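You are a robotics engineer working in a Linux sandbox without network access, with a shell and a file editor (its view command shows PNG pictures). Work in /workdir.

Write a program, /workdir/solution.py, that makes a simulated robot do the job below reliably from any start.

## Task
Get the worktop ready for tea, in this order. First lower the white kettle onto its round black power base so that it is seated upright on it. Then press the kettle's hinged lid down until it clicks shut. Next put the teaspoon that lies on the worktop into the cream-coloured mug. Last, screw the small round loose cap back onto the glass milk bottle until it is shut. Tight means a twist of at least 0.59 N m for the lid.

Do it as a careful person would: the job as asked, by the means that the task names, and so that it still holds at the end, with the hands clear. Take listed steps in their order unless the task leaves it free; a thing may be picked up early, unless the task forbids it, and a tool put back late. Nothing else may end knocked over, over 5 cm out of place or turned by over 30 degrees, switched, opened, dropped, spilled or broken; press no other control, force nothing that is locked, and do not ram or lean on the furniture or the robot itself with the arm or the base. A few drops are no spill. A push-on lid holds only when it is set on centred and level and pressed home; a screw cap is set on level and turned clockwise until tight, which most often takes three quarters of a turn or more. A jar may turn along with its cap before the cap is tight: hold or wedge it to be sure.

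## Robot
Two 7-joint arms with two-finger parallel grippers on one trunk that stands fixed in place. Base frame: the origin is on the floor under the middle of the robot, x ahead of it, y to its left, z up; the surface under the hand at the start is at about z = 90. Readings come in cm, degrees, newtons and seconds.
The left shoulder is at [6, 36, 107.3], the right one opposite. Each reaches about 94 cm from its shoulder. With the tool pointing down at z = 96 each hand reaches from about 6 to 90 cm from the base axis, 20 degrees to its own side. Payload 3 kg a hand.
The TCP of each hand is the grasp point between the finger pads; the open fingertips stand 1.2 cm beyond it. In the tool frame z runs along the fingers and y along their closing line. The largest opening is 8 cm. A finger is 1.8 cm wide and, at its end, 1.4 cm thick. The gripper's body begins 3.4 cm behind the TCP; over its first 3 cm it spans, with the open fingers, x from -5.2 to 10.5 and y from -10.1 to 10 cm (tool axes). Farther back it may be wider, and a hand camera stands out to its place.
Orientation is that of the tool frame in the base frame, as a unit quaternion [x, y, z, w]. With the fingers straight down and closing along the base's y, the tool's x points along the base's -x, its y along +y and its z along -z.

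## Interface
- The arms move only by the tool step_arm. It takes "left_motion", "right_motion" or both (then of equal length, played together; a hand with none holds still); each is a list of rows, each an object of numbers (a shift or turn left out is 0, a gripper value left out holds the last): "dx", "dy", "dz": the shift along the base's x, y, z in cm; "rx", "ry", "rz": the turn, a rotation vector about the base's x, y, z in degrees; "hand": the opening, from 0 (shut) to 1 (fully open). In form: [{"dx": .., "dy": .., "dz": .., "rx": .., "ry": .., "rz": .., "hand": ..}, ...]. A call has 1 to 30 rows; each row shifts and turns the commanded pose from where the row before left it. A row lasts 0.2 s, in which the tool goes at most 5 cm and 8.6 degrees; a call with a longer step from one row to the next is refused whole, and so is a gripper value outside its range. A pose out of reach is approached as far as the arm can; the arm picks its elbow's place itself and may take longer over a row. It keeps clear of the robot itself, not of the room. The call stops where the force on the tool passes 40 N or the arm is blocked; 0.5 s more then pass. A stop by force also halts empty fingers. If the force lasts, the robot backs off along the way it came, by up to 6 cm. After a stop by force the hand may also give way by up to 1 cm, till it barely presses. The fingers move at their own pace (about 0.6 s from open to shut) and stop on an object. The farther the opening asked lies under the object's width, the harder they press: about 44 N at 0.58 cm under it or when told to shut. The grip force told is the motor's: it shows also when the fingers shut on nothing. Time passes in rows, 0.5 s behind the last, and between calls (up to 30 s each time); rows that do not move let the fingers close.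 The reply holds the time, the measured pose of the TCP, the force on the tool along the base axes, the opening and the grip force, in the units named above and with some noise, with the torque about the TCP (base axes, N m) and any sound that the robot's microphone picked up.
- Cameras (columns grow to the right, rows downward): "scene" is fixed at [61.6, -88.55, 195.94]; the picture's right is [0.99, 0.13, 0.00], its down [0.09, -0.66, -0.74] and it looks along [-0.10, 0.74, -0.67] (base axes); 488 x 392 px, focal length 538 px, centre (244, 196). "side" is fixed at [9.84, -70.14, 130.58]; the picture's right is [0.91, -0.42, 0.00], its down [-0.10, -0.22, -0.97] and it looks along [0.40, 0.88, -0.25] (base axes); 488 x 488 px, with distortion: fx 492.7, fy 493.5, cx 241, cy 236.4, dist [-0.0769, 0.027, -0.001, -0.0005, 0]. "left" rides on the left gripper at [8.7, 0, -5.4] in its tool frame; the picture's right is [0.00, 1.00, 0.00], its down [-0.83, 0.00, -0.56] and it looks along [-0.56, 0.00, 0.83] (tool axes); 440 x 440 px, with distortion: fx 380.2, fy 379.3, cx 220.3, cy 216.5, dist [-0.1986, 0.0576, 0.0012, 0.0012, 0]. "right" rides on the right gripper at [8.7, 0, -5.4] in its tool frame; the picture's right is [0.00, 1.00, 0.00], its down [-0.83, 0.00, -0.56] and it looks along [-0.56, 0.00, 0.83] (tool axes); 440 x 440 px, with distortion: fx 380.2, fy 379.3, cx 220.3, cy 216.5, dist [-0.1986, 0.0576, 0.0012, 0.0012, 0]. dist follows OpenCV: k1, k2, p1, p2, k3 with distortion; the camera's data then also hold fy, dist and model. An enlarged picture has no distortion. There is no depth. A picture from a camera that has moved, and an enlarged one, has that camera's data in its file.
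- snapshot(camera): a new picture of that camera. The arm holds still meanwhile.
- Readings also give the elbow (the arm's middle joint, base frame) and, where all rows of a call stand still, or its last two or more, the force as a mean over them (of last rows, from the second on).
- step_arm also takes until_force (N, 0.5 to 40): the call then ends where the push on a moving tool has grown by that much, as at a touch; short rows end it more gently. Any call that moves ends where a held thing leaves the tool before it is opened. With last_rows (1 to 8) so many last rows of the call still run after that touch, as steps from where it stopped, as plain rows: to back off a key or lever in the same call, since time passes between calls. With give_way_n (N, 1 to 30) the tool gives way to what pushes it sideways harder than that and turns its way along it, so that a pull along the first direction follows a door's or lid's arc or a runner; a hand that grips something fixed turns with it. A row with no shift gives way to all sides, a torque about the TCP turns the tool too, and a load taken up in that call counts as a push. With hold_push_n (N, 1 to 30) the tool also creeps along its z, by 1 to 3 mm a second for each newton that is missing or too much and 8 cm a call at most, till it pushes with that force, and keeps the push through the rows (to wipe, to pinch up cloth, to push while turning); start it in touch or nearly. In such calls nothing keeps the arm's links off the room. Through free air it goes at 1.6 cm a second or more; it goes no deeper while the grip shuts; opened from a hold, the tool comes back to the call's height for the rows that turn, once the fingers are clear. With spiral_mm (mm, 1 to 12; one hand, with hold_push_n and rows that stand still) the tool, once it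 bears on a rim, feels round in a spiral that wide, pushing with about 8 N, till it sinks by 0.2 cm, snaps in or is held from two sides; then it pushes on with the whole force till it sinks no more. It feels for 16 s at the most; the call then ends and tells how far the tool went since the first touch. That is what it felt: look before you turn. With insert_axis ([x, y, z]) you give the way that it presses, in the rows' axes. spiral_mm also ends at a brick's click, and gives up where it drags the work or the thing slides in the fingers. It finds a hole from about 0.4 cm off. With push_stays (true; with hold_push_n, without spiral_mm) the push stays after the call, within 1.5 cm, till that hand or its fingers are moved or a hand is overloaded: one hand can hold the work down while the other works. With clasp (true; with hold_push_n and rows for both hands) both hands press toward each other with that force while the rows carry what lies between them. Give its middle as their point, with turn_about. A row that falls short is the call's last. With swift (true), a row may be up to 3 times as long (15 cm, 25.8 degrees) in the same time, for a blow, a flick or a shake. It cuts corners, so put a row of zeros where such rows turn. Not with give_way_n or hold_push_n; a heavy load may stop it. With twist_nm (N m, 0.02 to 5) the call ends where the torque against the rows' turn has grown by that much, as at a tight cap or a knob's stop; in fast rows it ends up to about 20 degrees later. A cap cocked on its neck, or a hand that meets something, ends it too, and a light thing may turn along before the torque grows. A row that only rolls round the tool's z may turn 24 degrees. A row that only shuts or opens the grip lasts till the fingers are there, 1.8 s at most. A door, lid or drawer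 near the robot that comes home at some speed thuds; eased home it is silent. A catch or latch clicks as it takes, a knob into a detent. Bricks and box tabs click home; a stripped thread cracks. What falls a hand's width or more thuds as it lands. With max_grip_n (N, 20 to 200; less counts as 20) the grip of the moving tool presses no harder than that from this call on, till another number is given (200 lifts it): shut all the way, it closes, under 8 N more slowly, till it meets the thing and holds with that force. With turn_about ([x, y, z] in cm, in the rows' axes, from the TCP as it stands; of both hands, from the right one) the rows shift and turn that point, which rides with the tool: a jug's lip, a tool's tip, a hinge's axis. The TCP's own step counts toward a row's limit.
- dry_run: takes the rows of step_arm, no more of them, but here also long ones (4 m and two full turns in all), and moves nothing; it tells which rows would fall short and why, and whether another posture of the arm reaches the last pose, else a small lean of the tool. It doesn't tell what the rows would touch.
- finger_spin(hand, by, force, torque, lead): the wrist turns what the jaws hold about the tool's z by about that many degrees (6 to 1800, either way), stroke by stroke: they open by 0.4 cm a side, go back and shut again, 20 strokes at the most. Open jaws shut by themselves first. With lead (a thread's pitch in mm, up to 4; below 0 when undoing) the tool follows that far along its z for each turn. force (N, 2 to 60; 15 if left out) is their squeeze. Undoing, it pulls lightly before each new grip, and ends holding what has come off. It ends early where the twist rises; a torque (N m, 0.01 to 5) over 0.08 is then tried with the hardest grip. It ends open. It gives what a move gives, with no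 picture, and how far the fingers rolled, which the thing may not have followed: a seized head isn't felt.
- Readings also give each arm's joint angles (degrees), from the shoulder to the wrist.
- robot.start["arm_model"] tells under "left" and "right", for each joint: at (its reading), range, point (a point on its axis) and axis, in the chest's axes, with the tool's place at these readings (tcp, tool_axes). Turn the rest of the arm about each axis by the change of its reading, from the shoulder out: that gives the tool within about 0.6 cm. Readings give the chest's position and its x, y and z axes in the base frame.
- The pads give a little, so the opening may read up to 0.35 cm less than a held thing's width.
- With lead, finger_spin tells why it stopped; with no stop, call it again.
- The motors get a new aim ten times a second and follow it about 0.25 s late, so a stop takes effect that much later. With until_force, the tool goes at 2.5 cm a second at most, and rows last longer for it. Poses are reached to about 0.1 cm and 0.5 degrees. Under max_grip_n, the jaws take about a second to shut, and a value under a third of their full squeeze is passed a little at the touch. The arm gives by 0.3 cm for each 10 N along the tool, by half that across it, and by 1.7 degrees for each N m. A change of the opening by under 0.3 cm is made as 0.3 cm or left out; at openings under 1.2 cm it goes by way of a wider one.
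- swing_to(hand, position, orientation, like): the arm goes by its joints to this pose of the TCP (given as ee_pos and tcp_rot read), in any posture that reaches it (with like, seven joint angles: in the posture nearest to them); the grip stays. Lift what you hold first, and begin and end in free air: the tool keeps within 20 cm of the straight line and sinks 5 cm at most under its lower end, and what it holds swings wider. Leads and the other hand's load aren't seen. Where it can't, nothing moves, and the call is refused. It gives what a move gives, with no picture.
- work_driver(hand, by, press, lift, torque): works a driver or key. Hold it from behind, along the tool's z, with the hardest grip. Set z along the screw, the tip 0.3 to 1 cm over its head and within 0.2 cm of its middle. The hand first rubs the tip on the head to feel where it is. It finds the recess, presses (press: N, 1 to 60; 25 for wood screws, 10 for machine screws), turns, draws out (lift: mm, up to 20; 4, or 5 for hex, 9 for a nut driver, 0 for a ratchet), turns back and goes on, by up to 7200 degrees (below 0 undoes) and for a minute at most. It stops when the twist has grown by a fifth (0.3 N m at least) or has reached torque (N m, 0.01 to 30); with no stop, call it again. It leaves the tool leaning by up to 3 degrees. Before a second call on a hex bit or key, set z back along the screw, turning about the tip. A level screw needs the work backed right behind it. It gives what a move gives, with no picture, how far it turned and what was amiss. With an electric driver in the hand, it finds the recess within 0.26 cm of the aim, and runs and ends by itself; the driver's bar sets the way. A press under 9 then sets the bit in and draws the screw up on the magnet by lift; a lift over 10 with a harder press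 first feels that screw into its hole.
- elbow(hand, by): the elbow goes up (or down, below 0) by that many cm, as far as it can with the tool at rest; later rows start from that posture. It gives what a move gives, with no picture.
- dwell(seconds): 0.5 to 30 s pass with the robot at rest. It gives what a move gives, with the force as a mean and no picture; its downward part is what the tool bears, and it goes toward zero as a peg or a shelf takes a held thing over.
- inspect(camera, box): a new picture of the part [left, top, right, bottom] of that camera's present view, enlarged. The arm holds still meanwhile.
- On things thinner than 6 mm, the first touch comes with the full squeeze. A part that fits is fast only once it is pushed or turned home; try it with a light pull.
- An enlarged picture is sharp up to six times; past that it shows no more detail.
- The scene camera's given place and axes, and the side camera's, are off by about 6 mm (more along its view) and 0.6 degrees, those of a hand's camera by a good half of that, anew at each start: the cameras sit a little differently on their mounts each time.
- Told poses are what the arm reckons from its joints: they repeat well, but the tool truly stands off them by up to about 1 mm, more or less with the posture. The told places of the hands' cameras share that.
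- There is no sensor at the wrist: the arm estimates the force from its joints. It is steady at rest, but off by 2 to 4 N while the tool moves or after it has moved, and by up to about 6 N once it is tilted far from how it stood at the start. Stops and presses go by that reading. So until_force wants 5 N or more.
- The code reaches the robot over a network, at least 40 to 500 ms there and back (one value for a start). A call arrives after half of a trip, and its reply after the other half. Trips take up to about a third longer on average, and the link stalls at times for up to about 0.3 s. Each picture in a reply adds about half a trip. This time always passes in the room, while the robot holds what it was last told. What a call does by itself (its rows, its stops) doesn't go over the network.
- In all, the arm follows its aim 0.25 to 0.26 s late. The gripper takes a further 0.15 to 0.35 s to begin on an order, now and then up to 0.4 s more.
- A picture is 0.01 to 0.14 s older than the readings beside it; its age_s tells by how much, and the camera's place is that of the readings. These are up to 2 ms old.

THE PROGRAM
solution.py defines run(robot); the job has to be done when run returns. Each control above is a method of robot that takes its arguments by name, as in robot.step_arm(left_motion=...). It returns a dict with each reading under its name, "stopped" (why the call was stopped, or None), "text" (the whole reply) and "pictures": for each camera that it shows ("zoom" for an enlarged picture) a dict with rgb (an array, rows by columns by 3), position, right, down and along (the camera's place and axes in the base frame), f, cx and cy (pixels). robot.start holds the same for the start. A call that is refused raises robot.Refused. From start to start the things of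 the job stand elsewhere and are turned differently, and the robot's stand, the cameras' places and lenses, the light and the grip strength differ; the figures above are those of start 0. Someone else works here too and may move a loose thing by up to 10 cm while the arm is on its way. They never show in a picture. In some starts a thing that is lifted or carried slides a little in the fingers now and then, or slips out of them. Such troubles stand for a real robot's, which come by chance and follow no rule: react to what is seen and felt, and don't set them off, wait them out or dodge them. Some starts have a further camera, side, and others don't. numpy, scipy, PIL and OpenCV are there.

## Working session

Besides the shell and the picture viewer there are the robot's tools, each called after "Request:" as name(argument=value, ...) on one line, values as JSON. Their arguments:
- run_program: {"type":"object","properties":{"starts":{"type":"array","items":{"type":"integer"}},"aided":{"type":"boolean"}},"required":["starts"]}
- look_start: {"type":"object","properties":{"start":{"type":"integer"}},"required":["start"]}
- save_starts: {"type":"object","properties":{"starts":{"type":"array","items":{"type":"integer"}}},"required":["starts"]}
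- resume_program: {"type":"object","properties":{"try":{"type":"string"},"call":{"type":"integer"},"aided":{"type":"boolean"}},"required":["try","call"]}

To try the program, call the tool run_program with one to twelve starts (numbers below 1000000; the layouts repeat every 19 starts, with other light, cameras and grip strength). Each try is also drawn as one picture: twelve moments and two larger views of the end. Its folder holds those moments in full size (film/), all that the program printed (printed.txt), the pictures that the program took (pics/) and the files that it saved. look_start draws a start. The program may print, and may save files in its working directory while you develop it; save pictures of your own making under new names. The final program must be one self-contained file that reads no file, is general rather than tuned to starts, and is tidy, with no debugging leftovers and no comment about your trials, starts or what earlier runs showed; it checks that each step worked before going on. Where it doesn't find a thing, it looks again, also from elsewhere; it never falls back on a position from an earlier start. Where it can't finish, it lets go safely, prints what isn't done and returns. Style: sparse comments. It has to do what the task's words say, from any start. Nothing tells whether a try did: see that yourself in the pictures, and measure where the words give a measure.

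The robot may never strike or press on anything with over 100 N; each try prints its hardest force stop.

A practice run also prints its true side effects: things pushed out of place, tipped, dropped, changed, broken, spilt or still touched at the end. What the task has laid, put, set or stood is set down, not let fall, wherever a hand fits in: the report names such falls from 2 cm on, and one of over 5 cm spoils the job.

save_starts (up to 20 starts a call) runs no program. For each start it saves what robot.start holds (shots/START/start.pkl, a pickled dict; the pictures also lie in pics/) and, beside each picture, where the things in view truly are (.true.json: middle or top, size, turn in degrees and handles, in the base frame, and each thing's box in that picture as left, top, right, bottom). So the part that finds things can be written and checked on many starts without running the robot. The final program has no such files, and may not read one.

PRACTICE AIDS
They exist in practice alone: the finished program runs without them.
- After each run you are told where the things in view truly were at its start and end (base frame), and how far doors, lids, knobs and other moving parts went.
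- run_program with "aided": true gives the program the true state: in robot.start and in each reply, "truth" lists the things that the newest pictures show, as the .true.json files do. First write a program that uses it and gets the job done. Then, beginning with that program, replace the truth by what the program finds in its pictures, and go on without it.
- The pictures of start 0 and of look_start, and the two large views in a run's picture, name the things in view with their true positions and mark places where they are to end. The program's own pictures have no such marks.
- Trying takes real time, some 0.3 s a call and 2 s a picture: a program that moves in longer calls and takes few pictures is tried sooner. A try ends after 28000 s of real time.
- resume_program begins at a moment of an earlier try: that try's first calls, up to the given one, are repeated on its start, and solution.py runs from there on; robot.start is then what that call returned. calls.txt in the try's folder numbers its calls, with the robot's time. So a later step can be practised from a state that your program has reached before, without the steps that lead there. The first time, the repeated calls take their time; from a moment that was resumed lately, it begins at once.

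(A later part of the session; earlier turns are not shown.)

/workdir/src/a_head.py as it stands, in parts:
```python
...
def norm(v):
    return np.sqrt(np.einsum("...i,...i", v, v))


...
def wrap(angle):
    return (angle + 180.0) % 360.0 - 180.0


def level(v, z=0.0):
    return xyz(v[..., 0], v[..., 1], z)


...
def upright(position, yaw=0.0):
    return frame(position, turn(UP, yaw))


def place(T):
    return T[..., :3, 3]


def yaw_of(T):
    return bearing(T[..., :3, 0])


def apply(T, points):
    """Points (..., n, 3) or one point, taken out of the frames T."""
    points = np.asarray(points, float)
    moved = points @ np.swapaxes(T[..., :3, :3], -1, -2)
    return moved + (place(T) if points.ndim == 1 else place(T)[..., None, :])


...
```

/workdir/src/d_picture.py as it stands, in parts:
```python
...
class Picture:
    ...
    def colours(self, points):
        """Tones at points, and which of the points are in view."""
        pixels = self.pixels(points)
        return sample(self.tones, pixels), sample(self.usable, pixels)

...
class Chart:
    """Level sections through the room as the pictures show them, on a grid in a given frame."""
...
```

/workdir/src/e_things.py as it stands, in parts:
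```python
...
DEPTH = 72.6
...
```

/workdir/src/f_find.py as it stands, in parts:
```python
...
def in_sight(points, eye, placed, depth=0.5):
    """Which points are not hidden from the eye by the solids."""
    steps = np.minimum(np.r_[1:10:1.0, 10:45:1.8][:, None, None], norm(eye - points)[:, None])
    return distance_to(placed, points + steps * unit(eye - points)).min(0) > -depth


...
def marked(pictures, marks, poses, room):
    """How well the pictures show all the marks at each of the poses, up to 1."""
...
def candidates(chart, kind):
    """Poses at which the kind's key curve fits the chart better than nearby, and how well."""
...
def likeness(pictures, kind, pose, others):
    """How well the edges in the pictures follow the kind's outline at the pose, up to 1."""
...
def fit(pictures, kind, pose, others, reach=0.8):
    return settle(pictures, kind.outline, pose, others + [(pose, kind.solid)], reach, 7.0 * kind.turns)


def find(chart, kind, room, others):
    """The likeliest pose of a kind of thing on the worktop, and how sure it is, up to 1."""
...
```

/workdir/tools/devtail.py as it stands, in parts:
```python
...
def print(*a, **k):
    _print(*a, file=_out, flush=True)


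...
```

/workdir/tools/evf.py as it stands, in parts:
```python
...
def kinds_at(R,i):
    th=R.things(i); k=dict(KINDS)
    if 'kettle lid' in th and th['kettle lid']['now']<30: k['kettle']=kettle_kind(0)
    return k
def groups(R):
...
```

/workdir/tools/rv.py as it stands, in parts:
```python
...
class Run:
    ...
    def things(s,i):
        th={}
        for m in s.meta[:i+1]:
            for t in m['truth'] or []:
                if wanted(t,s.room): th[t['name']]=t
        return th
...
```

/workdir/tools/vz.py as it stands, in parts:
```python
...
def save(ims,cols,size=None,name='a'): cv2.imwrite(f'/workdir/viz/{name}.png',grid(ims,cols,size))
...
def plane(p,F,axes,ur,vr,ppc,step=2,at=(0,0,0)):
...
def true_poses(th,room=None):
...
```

```bash
cd /workdir; cat tools/devtail.py tools/evf.py tools/rv.py tools/data.py tools/fake.py; cat /tmp/p1.py; cat tools/vz.py
```

```text
# ================================================================ development only
import json as _json, time as _time, traceback as _tb
np.set_printoptions(precision=2, suppress=True, linewidth=220)
_NAMES = {'kettle': 'kettle', 'base': 'kettle base', 'mug': 'mug', 'spoon': 'teaspoon', 'bottle': 'glass milk bottle', 'cap': 'lid', 'timer': 'kitchen timer'}
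_T, _META, _STATE = {}, [], {'n': 0, 'tag': '', 't': 0, 'k': None, 'calls': 0}


def _wanted(t):
    if t['name'] == 'lid':
        return t['size'][0] < 6
    if t['name'] == 'mug':
        return bool(_STATE['k']) and norm(apply(inv(_STATE['k'].room), np.array(t['centre']))[:2] - [-16.4, -68.6]) > 5
    return True


def _true(name):
    t = _T.get(_NAMES.get(name))
    if t is None:
        return None
    c = np.array(t.get('centre', t.get('top')), float)
    y = t.get('yaw', 0)
    c[2] = t['foot_top_z'][0] if 'foot_top_z' in t else c[2] - 1.7
    return upright(c - {'kettle': 3.1, 'mug': 1.9}.get(name, 0) * heading(y), y)


def _err(k, name, pose):
    t = _true(name)
    if t is None or pose is None:
        return 'at %s' % (None if pose is None else np.r_[place(pose), yaw_of(pose)])
    return 'err %s yaw %.1f tilt %s%s' % (place(pose) - place(t), wrap(yaw_of(pose) - yaw_of(t)) * k.kinds[name].turns, _T[_NAMES[name]].get('tilt'), ' XXX' if norm(level(place(pose) - place(t))) > 1.5 else '')


_out, _print = open('log.txt', 'w'), print


def print(*a, **k):
    _print(*a, file=_out, flush=True)


def _log(*a):
    print('[%5.1f #%d p%d]' % (_STATE['t'], _STATE['calls'], _STATE['n']), *a, flush=True)


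def _patch(cls, name):
    def deco(f):
        old = getattr(cls, name)
        setattr(cls, name, lambda self, *a, **k: f(old, self, *a, **k))
    return deco


@_patch(Rig, 'call')
def _(old, self, name, **k):
    _STATE['calls'] += 1
    r = old(self, name, **k)
    _STATE['t'] = r.get('t', _STATE['t'])
    for t in filter(_wanted, r.get('truth') or []):
        p = _T.get(t['name'])
        if p and 'now' in t and abs(t['now'] - p['now']) > 1:
            _log('   truth:', t['name'], p['now'], '->', t['now'])
        if p and t['name'] in _NAMES.values() and norm(np.subtract(t.get('centre', t.get('top')), p.get('centre', p.get('top')))) > 1 and name == 'snapshot':
            _log('   truth: moved', t['name'], p.get('centre', p.get('top')), '->', t.get('centre', t.get('top')), t.get('yaw'), t.get('tilt'))
        _T[t['name']] = t
    if (r.get('stopped') and not (k.get('until_force') and 'as much as was asked' in r['stopped'] and len(_STATE.get('down', '')))) or r.get('heard'):
        _log('   ', name, 'stopped:', (r.get('stopped') or '')[:110], 'heard:', r.get('heard'))
    return r


@_patch(Rig, 'snapshot')
def _(old, self, hand):
    p = old(self, hand)
    tool = self.pose(hand)
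    k = _STATE['k']
    _STATE['n'] += 1
    _META.append(dict(hand=hand, tool=tool.tolist(), mount=self.mounts[hand].tolist(), opening=self.opening(hand), tag=_STATE['tag'], t=_STATE['t'],
                      truth=self.read.get('truth'), at={n: v.tolist() for n, v in k.at.items()} if k else {}, room=k.room.tolist() if k else None))
    _json.dump(_META, open('meta.json', 'w'))
    return p


@_patch(Kitchen, '__init__')
def _(old, self, rig):
    old(self, rig)
    _STATE['k'] = self
    for t in filter(_wanted, rig.robot.start.get('truth') or []):
        _T[t['name']] = t
    _STATE['k'] = self
    _log('room', place(self.room), yaw_of(self.room))


@_patch(Kitchen, 'survey')
def _(old, self, *a):
    _STATE['tag'] = 'survey'
    r = old(self, *a)
    _log('surveyed; room', place(self.room), yaw_of(self.room), r)
    _STATE['tag'] = ''
    return r


@_patch(Kitchen, 'locate')
def _(old, self, name, *a, **k):
    _STATE['tag'] = 'locate ' + name
    r = old(self, name, *a, **k)
    _STATE['tag'] = ''
    return r


_find, _like = find, likeness


def likeness(*a, **k):
    _STATE['like'] = _like(*a, **k)
    return _STATE['like']


def find(chart, kind, *a, **k):
    pose, score = _find(chart, kind, *a, **k)
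    K = _STATE['k']
    name = next((n for n in K.kinds if K.kinds[n] is kind), None)
    _log('find', name, '%.2f' % score, _err(K, name, pose))
    if OVERRIDE and _true(name) is not None:
        return _true(name), 1.0
    return pose, score


@_patch(Kitchen, 'confirm')
def _(old, self, hand, name, *a, **k):
    _STATE['tag'] = 'confirm ' + name
    try:
        pose = old(self, hand, name, *a, **k)
        _log('confirm', name, '%.2f' % _STATE['like'], _err(self, name, pose))
    except Trouble:
        _log('confirm', name, '%.2f' % _STATE['like'], 'FAILED; expected', _err(self, name, self.at.get(name)))
        if not OVERRIDE:
            raise
    finally:
        _STATE['tag'] = ''
    if OVERRIDE and _true(name) is not None:
        t = _true(name)
        pose = self.at[name] = t if self.kinds[name].turns else upright(place(t), yaw_of(self.at[name]))
    return pose


@_patch(Kitchen, 'reach')
def _(old, self, hand, plans, *a):
    p = old(self, hand, plans, *a)
    if p.score:
        _log('reach', hand, 'n', len(plans), 'score %.1f' % p.score, p.posture.round(), 'off %.1f' % np.abs(self.rig.joints(hand) - p.posture).max())
    return p


@_patch(Rig, 'grip')
def _(old, self, hand, opening, *a):
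    w = old(self, hand, opening, *a)
    if opening == 0:
        _log('grip', hand, w, self.read[hand + '_finger_force'], place(self.pose(hand)))
    return w


@_patch(Porter, 'set_down')
def _(old, self, hand, *a, **k):
    _STATE['down'] = 'x'
    r = old(self, hand, *a, **k)
    _STATE['down'] = ''
    _log('set_down', hand, '%.2f' % r, self.rig.read[hand + '_force'], self.rig.read[hand + '_wrist_torque'], self.rig.opening(hand))
    return r


@_patch(Porter, 'carry')
def _(old, self, hand, plans, name, *a, **k):
    t = plans[0].track
    _log('carry', name, hand, 'from', place(t[0]), 'yaw', yaw_of(t[[0, -1]]).round(), 'to', place(t[-1]), 'lift %.1f' % (place(t[1])[2] - TOP), 'grasp z', plans[0].grasp.poses[:3, 2], place(plans[0].grasp.poses))
    return old(self, hand, plans, name, *a, **k)


for _n in ('seat_kettle', 'shut_lid', 'put_spoon', 'cap_bottle', 'return_bottle'):
    def _wrap(n):
        old = getattr(Tea, n)

        def step(self, *a):
            _log('=====', n)
            try:
                return old(self, *a)
            except Trouble as e:
                _log('TROUBLE', e)
                raise
        step.__name__, step.__doc__ = n, old.__doc__
        setattr(Tea, n, step)
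    _wrap(_n)
"""true score / error / best false score of find, over surveys and close-ups"""
import sys; sys.path.insert(0,"/workdir/tools")
from data import *
import collections, multiprocessing as mp
cv2.setNumThreads(1)
def kinds_at(R,i):
    th=R.things(i); k=dict(KINDS)
    if 'kettle lid' in th and th['kettle lid']['now']<30: k['kettle']=kettle_kind(0)
    return k
def groups(R):
    out=[];last=None
    for i,m in enumerate(R.meta):
        t=m['tag']
        if t=='survey' or t.startswith('locate'):
            if last==(t,i-1) and len(out[-1][1])<5: out[-1][1].append(i)
            else: out.append((t,[i]))
            last=(t,i)
    return out
def one(a):
    r,s,names=a; R=Run(r,s); res=[]
    for tag,idx in groups(R):
        i=idx[-1]; tp=true_poses(R.things(i),R.room); P=[R.pic(j) for j in idx]; K=kinds_at(R,i)
        todo=[n for n in (names if tag=='survey' else [tag[7:]]) if n in names and n in tp and abs(tp[n][2,3]-90)<0.8 and (R.things(i).get(NAMES.get(n),{}).get('tilt') or 0)<25]
        if 'base' in todo and tp['kettle'][2,3]>91: todo.remove('base')
        if tag!='survey' and todo and norm(place(R.at(i)[todo[0]])-place(tp[todo[0]]))>15: continue
        ch=Chart(P,R.room,(-DEPTH-8,6),(-125,6),4) if tag=='survey' else todo and Chart(P,upright(place(R.at(i)[todo[0]]),yaw_of(R.room)),(-22,22),(-22,22),5)
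        for n in todo:
            order=list(KINDS); others=[(tp[o],K[o].solid) for o in tp if o!=n and (tag!='survey' or order.index(o)<order.index(n))]
            t=time.time(); pose,q=find(ch,K[n],R.room,others); t=time.time()-t
            e=norm(level(place(pose)-place(tp[n]))) if pose is not None else 99; y=abs(wrap(yaw_of(pose)-yaw_of(tp[n])))*K[n].turns if pose is not None else 0
            mask=Solid(cylinders=[(0,0,5,0,0.7)]); _,f=find(ch,K[n],R.room,others+[(tp[n],mask)]) if FALSE else (0,0)
            res.append((n,tag[:3],s,i+1,q,e,y,f,t))
    return res
FALSE=True
if __name__=='__main__':
    names=sys.argv[2].split(',') if len(sys.argv)>2 else list(KINDS)
    runs=eval(sys.argv[1])
    with mp.Pool(2) as pool: res=sum(pool.map(one,[(r,s,names) for r,s in runs],1),[])
    G=collections.defaultdict(list)
    for x in res: G[x[:2]].append(x)
    for k,v in sorted(G.items()):
        lim=2.5 if k[0] in('basin','scale') else 1.0
        good=[x for x in v if x[5]<lim and x[6]<10]; a=np.array([x[4:] for x in good] or [[0]*5]); fs=sorted(v,key=lambda x:-x[7])
        print(k,len(good),'score',np.percentile(a[:,0],[0,10,50]),'err',np.percentile(a[:,1],[50,100]),'yaw %.1f'%a[:,2].max(),'false %.2f %.2f (s%dp%d)'%(np.median([x[7] for x in v]),fs[0][7],*fs[0][2:4]),'low s%dp%d'%min(good or v,key=lambda x:x[4])[2:4],'%.1fs'%a[:,4].mean(),
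              ' '.join('s%dp%d:%.2f/%.1f/%.0f'%x[2:7] for x in v if x not in good))
import sys; sys.path.insert(0,'/workdir/tools')
from vz import *
import os
def run_dir(r,s=None): return glob.glob(f'/workdir/runs/{int(r):03d}_start{"*" if s is None else s}')[0]
class Run:
    def __init__(s,r,st=None):
        s.dir=run_dir(r,st); s.meta=json.load(open(s.dir+'/meta.json')); s.start=int(s.dir.split('start')[1])
        s.files=sorted(f for f in glob.glob(s.dir+'/pics/*.png') if not os.path.basename(f).startswith('000_'))[-len(s.meta):]
        s.room=np.array(s.meta[-1]['room']) if s.meta[-1]['room'] else None
    def pic(s,i):
        m=s.meta[i]; d=raw(s.files[i]); T=np.array(m['tool']); p=Picture(d,T@np.array(m['mount'])); p.rgb=d['rgb']; p.data=d; p.tool=T
        for side in(-1,1): p.blank(apply(T,(FINGER_HULL+[0,m['opening']/2,0])*[1,side,1]))
        return p
    def things(s,i):
        th={}
        for m in s.meta[:i+1]:
            for t in m['truth'] or []:
                if wanted(t,s.room): th[t['name']]=t
        return th
    def truth(s,i): return true_poses(s.things(i))
    def at(s,i): return {n:np.array(v) for n,v in s.meta[i]['at'].items()}
    def tagged(s,t): return [i for i,m in enumerate(s.meta) if m['tag']==t]
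def show(p,items,k=1,label=''):
    im=cv2.resize(bright(p.rgb),None,fx=k,fy=k,interpolation=cv2.INTER_CUBIC)
    for kind,pose in items:
        pts,_=traced(p,kind.outline,pose,[(pose,kind.solid)]); overlay(None,p.pixels(apply(pose,pts)),k,im=im)
    cv2.putText(im,label,(4,16),0,0.55,(0,255,255),1); return im
def wanted(t,room):
    if t['name']=='lid': return t['size'][0]<6
    if t['name']=='mug': return norm(apply(inv(room),np.array(t['centre']))[:2]-[-16.4,-68.6])>4
    return True
import sys; sys.path.insert(0,'/workdir/tools')
from rv import *
def closeups(name,runs,tags=('locate ','confirm '),tilt=1):
    for r,s in runs:
        R=Run(r,s)
        for i,m in enumerate(R.meta):
            if m['tag'] in [t+name for t in tags]:
                th=R.things(i); T=R.truth(i).get(name)
                if T is None or (th[NAMES[name]].get('tilt') or 0)>tilt: continue
                p=R.pic(i)
                if norm(p.eye-place(T))>70: continue
                p.id=(s,i+1,m['tag'][:4]); p.th=th; p.R=R; p.i=i
                yield p,T
R18=[(18,s) for s in range(1,11)]
import sys; sys.path.insert(0,'/workdir/tools')
from vz import *
class FRig:
    def __init__(s,d):
        s.arms={h:Arm(d['arm_model'][h],np.array(d['chest position']),h=='left') for h in HANDS}
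        s.q={h:np.array(d[h+'_joint angles']) for h in HANDS}; s.w={h:8 for h in HANDS}
        s.mounts={h:inv(tool(d,h))@camera_pose(d['pictures'][h]) for h in HANDS}; s.way=0
    def joints(s,h): return s.q[h]
    def opening(s,h): return s.w[h]
    def pose(s,h): return s.arms[h].pose(s.q[h])
    def travel(s,h,r): s.q[h]=r[-1]; s.last=len(r); s.way+=sum(np.abs(b-a).max() for a,b in zip(r,r[1:]))
    def snapshot(s,h): return None
def world(s):
    d=load(s); k=Tea.__new__(Tea); k.rig=FRig(d); k.kinds=dict(KINDS); k.room=true_room(s); k.at=true_poses(truth(s),k.room)
    for n in k.at: k.at[n]=upright(level(place(k.at[n]),TOP),yaw_of(k.at[n]))
    return k
import sys; sys.path.insert(0,'/workdir/tools')
from fake import *
for s in map(int,sys.argv[1:]):
    k=world(s); t=time.time(); k.park(*HANDS); print(s,'park',k.rig.q['left'][0],k.rig.q['right'][0],end=' | ')
    h='left'; p=k.seatings(h,lambda _:k.at['kettle']); print('seat',len(p),'%.1f'%(p[0].score if p else -9),'%.1fs'%(time.time()-t),end=' | ')
    if not p:
        p=k.turnings(h); print('turn',len(p),end=' ')
        if p:
            print(p[0].grasp.opening,'%.1f'%p[0].score,'yaw',yaw_of(p[0].track[[0,-1]]).round(),end=' ');k.reach(h,p); k.at['kettle']=p[0].track[-1]; p=k.seatings(h,lambda _:k.at['kettle']); print('seat',len(p),'%.1f'%(p[0].score if p else -9),'%.1fs'%(time.time()-t),end=' | ')
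    if not p: print(); continue
    k.reach(h,p); print('lift %.1f yaw %.0f route %d'%(place(p[0].track[1])[2]-90,yaw_of(inv(k.room)@p[0].track[-1]),k.rig.last),end=' | '); k.at['kettle']=p[0].track[-1]; k.park(h)
    print('lid',len(k.lid_pushes(h)[1]),len(k.lid_presses(h)[1]),end=' | '); k.kinds['kettle']=kettle_kind(0)
    t=time.time()
    r=k.plan_spoon()
    if not r:
        try:
            hand,p=k.spoon_shifts(); print('SHIFT',hand,len(p),'%.1f'%p[0].score,end=' '); k.at['spoon']=p[0].track[-1]@upright((0,0,0),bearing(p[0].grasp.poses[:3,1]*np.sign(p[0].grasp.poses[1,1]))-90); r=k.plan_spoon()
        except Trouble: pass
    if r: hand,grip,pick=r; print('spoon',hand,'lean %.0f'%np.degrees(np.arctan2(grip[0,2],-grip[2,2])),'%.1f'%(pick.score),'%.1fs'%(time.time()-t),end=' | ')
    else: print('SPOON FAIL',end=' | ')
    del k.at['spoon']; k.kinds['mug']=mug_kind(True); t=time.time()
    try:
        holder,plan,path,stand,move=k.plan_capping(); print('cap',holder,'%.1f'%plan.score,place(inv(k.room)@stand)[:2].round(),move and (move[0],len(move[1]),int(move[1][0].score)),'%.1fs'%(time.time()-t))
    except Trouble as e: print('CAP FAIL')
import sys; sys.path.insert(0,'/workdir/tools')
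from core import *
from grid import grid
import pickle,json,glob,time
np.set_printoptions(precision=2,suppress=True,linewidth=200)
def load(s): return pickle.load(open(f'/workdir/shots/{s}/start.pkl','rb'))
def truth(s):
    th={}
    for f in glob.glob(f'/workdir/shots/{s}/pics/*.true.json'):
        for t in json.load(open(f))['things']: th[t['name']]=t
    return th
def raw(path):
    p=json.load(open(path[:-4]+'.json')); p['rgb']=cv2.imread(path)[:,:,::-1].copy(); return p
def bright(rgb,g=.65): return (255*(rgb[:,:,::-1]/255.)**g).astype(np.uint8).copy()
def overlay(rgb,pix,k=2,col=(0,255,0),im=None):
    if im is None: im=cv2.resize(bright(rgb),None,fx=k,fy=k,interpolation=cv2.INTER_CUBIC)
    for u in pix.reshape(-1,2): cv2.circle(im,tuple(((u+.5)*k*16-8).astype(int).tolist()),8,col,-1,cv2.LINE_AA,4)
    return im
def save(ims,cols,size=None,name='a'): cv2.imwrite(f'/workdir/viz/{name}.png',grid(ims,cols,size))
TIMER={0:(69,48),1:(69,53),2:(64,58),3:(69,53),4:(64,48),6:(69,48),7:(74,48),8:(69,53),9:(69,53),10:(69,48),11:(74,48),12:(74,53),13:(74,48),14:(69,53),16:(64,48),17:(64,48),18:(69,53)}
def true_room(s):
    s%=19
    return (upright([44,124.2,90],45) if s in(5,15) else upright([TIMER[s][0]+40.5,TIMER[s][1]+7.5,90],0))@frame([0,1.4,0])
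def tool(d,h): return frame(d[h+'_ee_pos'],Rotation.from_quat(d[h+'_tcp_rot']).as_matrix())
def startpics(d):
    out=[]
    for h in HANDS:
        data=d['pictures'][h]; T=tool(d,h); m=true_mount(data,inv(T)@camera_pose(data),8); p=Picture(data,T@m); p.rgb=data['rgb']
        for s in(-1,1): p.blank(apply(T,(FINGER_HULL+[0,4,0])*[1,s,1]))
        out.append(p)
    for c in('scene','side'):
        if c in d['pictures']: data=d['pictures'][c]; p=Picture(data,camera_pose(data)); p.rgb=data['rgb']; out.append(p)
    return out
def plane(p,F,axes,ur,vr,ppc,step=2,at=(0,0,0)):
    U,V=np.meshgrid(np.arange(ur[0],ur[1],1/ppc),np.arange(vr[1],vr[0],-1/ppc))
    P=np.zeros(U.shape+(3,))+at; P[...,axes[0]]=U; P[...,axes[1]]=V
    m=p.pixels(apply(F,P)).astype(np.float32); im=bright(cv2.remap(p.rgb,m,None,cv2.INTER_CUBIC)); o=im.copy()
    for a in np.arange(np.ceil(ur[0]/step)*step,ur[1]+.01,step):
        x=int(round((a-ur[0])*ppc)); cv2.line(o,(x,0),(x,o.shape[0]),(0,255,255),1); cv2.putText(im,'%g'%a,(x+1,10),0,0.35,(255,255,0),1)
    for a in np.arange(np.ceil(vr[0]/step)*step,vr[1]+.01,step):
        y=int(round((vr[1]-a)*ppc)); cv2.line(o,(0,y),(o.shape[1],y),(0,255,255),1); cv2.putText(im,'%g'%a,(0,y-1),0,0.35,(255,255,0),1)
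    return cv2.addWeighted(im,0.82,o,0.18,0)

NAMES={'kettle':'kettle','base':'kettle base','mug':'mug','spoon':'teaspoon','bottle':'glass milk bottle','cap':'lid','timer':'kitchen timer'}
def true_poses(th,room=None):
    out={}
    for n,k in NAMES.items():
        if k not in th: continue
        t=th[k]; c=np.array(t.get('centre',t.get('top')),float); y=t.get('yaw',0)
        c[2]=t['foot_top_z'][0] if 'foot_top_z' in t else c[2]-1.7
        out[n]=upright(c-{'kettle':3.1,'mug':1.9}.get(n,0)*heading(y),y)
    if room is not None:
        out.setdefault('cap',room@frame([-54.5,-73.9,0])); out.setdefault('timer',room@frame([-40.5,-8.9,0])); out['basin']=room@frame([-28,-93.2,0]); out['scale']=room@frame([-34.3,-41.9,0])
    return out
```

```bash
cd /workdir; sed -i 's/(0,0,5,0,0.7)/(0,0,5,-1,0.7)/' tools/evf.py; cat tools/core.py; time python3 tools/evf.py R18
```

```text
import glob
for _f in sorted(glob.glob('/workdir/src/*.py')):
    exec(compile(open(_f).read(),_f,'exec'),globals())
('base', 'loc') 10 score [0.39 0.43 0.55] err [0.16 0.38] yaw 0.0 false 0.02 0.49 (s8p8) low s1p13 0.2s 
('base', 'sur') 10 score [0.4  0.41 0.53] err [0.33 0.77] yaw 0.0 false 0.07 0.29 (s6p7) low s10p7 0.7s s1p7:0.48/1.2/0 s1p12:0.56/1.2/0 s4p7:0.49/1.1/0 s4p25:0.36/1.2/0 s4p35:0.08/13.9/0
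('basin', 'sur') 36 score [0.43 0.53 0.63] err [1.46 2.36] yaw 0.0 false 0.14 0.38 (s5p28) low s1p42 0.5s s8p30:0.40/3.6/0
('bottle', 'loc') 11 score [0.45 0.46 0.47] err [0.18 0.37] yaw 0.0 false 0.02 0.09 (s9p30) low s6p32 0.2s 
('bottle', 'sur') 36 score [0.27 0.38 0.45] err [0.2  0.66] yaw 0.0 false 0.01 0.21 (s5p19) low s1p7 0.7s s1p32:0.00/6.9/0
('cap', 'loc') 11 score [0.46 0.47 0.57] err [0.13 0.25] yaw 0.0 false 0.01 0.08 (s4p44) low s7p29 0.2s 
('cap', 'sur') 37 score [0.47 0.51 0.58] err [0.28 0.63] yaw 0.0 false 0.09 0.19 (s3p19) low s1p24 0.5s 
('kettle', 'loc') 16 score [0.45 0.49 0.54] err [0.28 0.53] yaw 2.7 false 0.02 0.11 (s1p16) low s5p9 2.1s 
('kettle', 'sur') 11 score [0.47 0.49 0.58] err [0.23 0.33] yaw 3.5 false 0.02 0.10 (s6p7) low s4p7 13.1s 
('mug', 'loc') 12 score [0.63 0.64 0.72] err [0.24 0.41] yaw 2.3 false 0.03 0.06 (s9p18) low s7p18 0.5s s4p36:0.62/0.2/11 s8p20:0.66/0.3/158 s10p18:0.68/0.1/12
('mug', 'sur') 35 score [0.49 0.53 0.64] err [0.18 0.42] yaw 6.3 false 0.04 0.07 (s5p7) low s4p43 2.8s s4p35:0.55/0.3/81 s7p28:0.58/0.0/153
('scale', 'sur') 37 score [0.66 0.74 0.83] err [0.37 0.82] yaw 0.0 false 0.17 0.37 (s6p7) low s1p7 0.4s 
('spoon', 'loc') 12 score [0.41 0.45 0.53] err [0.13 0.35] yaw 2.4 false 0.21 0.56 (s5p21) low s8p21 0.7s s5p21:0.56/21.6/148
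('spoon', 'sur') 8 score [0.41 0.42 0.48] err [0.23 0.37] yaw 3.6 false 0.37 0.55 (s4p25) low s4p17 2.9s s1p7:0.25/94.2/29 s1p12:0.35/45.0/26 s1p24:0.34/48.5/152 s1p32:0.36/67.1/19 s3p7:0.46/44.6/53 s3p19:0.34/36.2/54 s5p7:0.47/59.2/61 s5p19:0.49/27.4/150 s5p28:0.47/26.5/150 s6p19:0.41/42.7/64 s7p7:0.53/29.1/77 s7p17:0.42/53.0/167 s8p7:0.38/44.3/1 s8p19:0.49/56.8/1 s9p7:0.40/37.8/113 s9p17:0.45/39.6/71
('timer', 'sur') 37 score [0.59 0.71 0.76] err [0.24 0.63] yaw 0.0 false 0.04 0.11 (s2p19) low s4p17 0.3s 
real	7m57.018s
user	15m11.063s
sys	0m4.696s
```

```bash
cd /workdir; cat > /tmp/s1.py <<'E'
import sys; sys.path.insert(0,"/workdir/tools")
from evf import *
ims=[]
for s,last in ((3,7),(5,7),(7,7),(8,7),(9,7),(6,19)):
    R=Run(18,s); idx=[g for t,g in groups(R) if g[-1]==last-1][0]; i=idx[-1]
    tp=true_poses(R.things(i),R.room); P=[R.pic(j) for j in idx]; K=kinds_at(R,i); k=K['spoon']
    others=[(tp[o],K[o].solid) for o in tp if o!='spoon']
    ch=Chart(P,R.room,(-DEPTH-8,6),(-125,6),4)
    poses,sc=candidates(ch,k); d=norm(level(place(poses)-place(tp['spoon']))); j=np.argsort(d)[:3]
    trials=poses[:,None]@upright((0,0,0),np.array([0,180.])); m=marked(P,k.marks,trials,R.room).max(1)
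    rank=np.argsort(np.argsort(-sc*m))
    print(s,'true in room',place(inv(R.room)@tp['spoon']),'n',len(sc),[(round(d[a],1),round(float(wrap(yaw_of(poses[a])-yaw_of(tp['spoon'])))),round(sc[a],2),round(m[a],2),rank[a]) for a in j],'top',np.sort(sc*m)[::-1][:5])
    pose=fit(P,k,tp['spoon'],others); print('   at truth',likeness(P,k,pose,others),[marked(P,[mk],pose,R.room).round(2) for mk in k.marks],[int(p.colours(apply(pose,k.key[:,:3]))[1].mean()*100) for p in P],[int(100*in_sight(apply(pose,k.key[:,:3]),p.eye,others).mean()) for p in P])
    f,q=find(ch,k,R.room,others); print('   found',place(inv(R.room)@f),q,likeness(P,k,f,others),[marked(P,[mk],f,R.room).round(2) for mk in k.marks])
    for T in (tp['spoon'],f):
        best=sorted(P,key=lambda p:-p.colours(apply(T,k.key[:,:3]))[1].mean())[:2]
        for p in best: ims.append(plane(p,T,(0,1),(-12,12),(-7,7),11,step=100,at=(0,0,0.7)))
save(ims,4)
E
python3 /tmp/s1.py
```

```text
3 true in room [-67.94 -58.2    0.  ] n 514 [(np.float64(0.1), -3, np.float64(0.46), np.float64(0.49), np.int64(44)), (np.float64(3.2), -15, np.float64(0.3), np.float64(0.55), np.int64(74)), (np.float64(3.6), 13, np.float64(0.25), np.float64(0.37), np.int64(132))] top [0.49 0.47 0.45 0.41 0.38]
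   at truth 0.46748537913647104 [np.float64(1.0), np.float64(1.0), np.float64(0.61), np.float64(0.74)] [0, 0, 100, 100, 100] [100, 100, 100, 100, 100]
   found [-30.89 -33.31   0.  ] 0.4590543554172744 0.5402612553765058 [np.float64(1.0), np.float64(1.0), np.float64(0.87), np.float64(0.97)]
5 true in room [-64.39 -81.76   0.  ] n 410 [(np.float64(0.8), -2, np.float64(0.31), np.float64(1.0), np.int64(28)), (np.float64(0.9), 2, np.float64(0.29), np.float64(0.91), np.int64(40)), (np.float64(2.5), 18, np.float64(0.21), np.float64(0.28), np.int64(228))] top [0.49 0.48 0.43 0.42 0.41]
   at truth 0.44090144117919666 [np.float64(1.0), np.float64(1.0), np.float64(1.0), np.float64(1.0)] [0, 0, 100, 11, 100] [100, 100, 100, 100, 100]
   found [-31.61 -32.51   0.  ] 0.4709260583512628 0.5041852533208746 [np.float64(1.0), np.float64(1.0), np.float64(0.97), np.float64(0.96)]
7 true in room [-52.7  -81.02   0.  ] n 445 [(np.float64(0.3), 2, np.float64(0.43), np.float64(0.96), np.int64(0)), (np.float64(3.6), 142, np.float64(0.14), np.float64(0.44), np.int64(168)), (np.float64(4.4), -30, np.float64(0.16), np.float64(0.12), np.int64(307))] top [0.42 0.39 0.38 0.37 0.36]
   at truth 0.5640806928200549 [np.float64(1.0), np.float64(1.0), np.float64(1.0), np.float64(0.9)] [0, 0, 48, 76, 100] [100, 100, 100, 100, 100]
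   found [ -72.19 -102.58    0.  ] 0.534846084392707 0.5413121779399276 [np.float64(1.0), np.float64(1.0), np.float64(0.99), np.float64(1.0)]
8 true in room [-60.64 -84.88   0.  ] n 502 [(np.float64(0.2), 5, np.float64(0.34), np.float64(0.8), np.int64(15)), (np.float64(3.1), 33, np.float64(0.19), np.float64(0.2), np.int64(271)), (np.float64(3.2), -19, np.float64(0.13), np.float64(0.28), np.int64(273))] top [0.51 0.5  0.42 0.37 0.36]
   at truth 0.3189590601657897 [np.float64(1.0), np.float64(1.0), np.float64(0.87), np.float64(1.0)] [0, 0, 48, 32, 100] [100, 100, 100, 100, 100]
   found [-32.98 -50.28   0.  ] 0.37527529699375645 0.5118314427708943 [np.float64(0.87), np.float64(1.0), np.float64(0.98), np.float64(0.87)]
9 true in room [-66.06 -55.44   0.  ] n 537 [(np.float64(0.3), 1, np.float64(0.45), np.float64(0.94), np.int64(6)), (np.float64(3.1), -15, np.float64(0.27), np.float64(0.46), np.int64(79)), (np.float64(3.7), -3, np.float64(0.24), np.float64(0.63), np.int64(47))] top [0.56 0.5  0.49 0.48 0.45]
   at truth 0.4268739220006015 [np.float64(1.0), np.float64(1.0), np.float64(0.96), np.float64(0.96)] [0, 0, 100, 70, 77] [100, 100, 100, 100, 100]
   found [-36.12 -32.43   0.  ] 0.39738895920063444 0.5030590057903218 [np.float64(1.0), np.float64(1.0), np.float64(1.0), np.float64(0.79)]
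6 true in room [-65.74 -66.86   0.  ] n 435 [(np.float64(0.7), 1, np.float64(0.45), np.float64(0.82), np.int64(2)), (np.float64(5.0), -179, np.float64(0.25), np.float64(0.65), np.int64(82)), (np.float64(6.3), 65, np.float64(0.42), np.float64(0.48), np.int64(69))] top [0.4  0.4  0.36 0.36 0.36]
   at truth 0.4774980139006613 [np.float64(1.0), np.float64(1.0), np.float64(0.97), np.float64(1.0)] [0, 0, 38, 20, 100] [100, 100, 100, 100, 100]
   found [ -72.11 -109.12    0.  ] 0.4148047921163974 0.5102225370044619 [np.float64(1.0), np.float64(1.0), np.float64(0.81), np.float64(1.0)]
```

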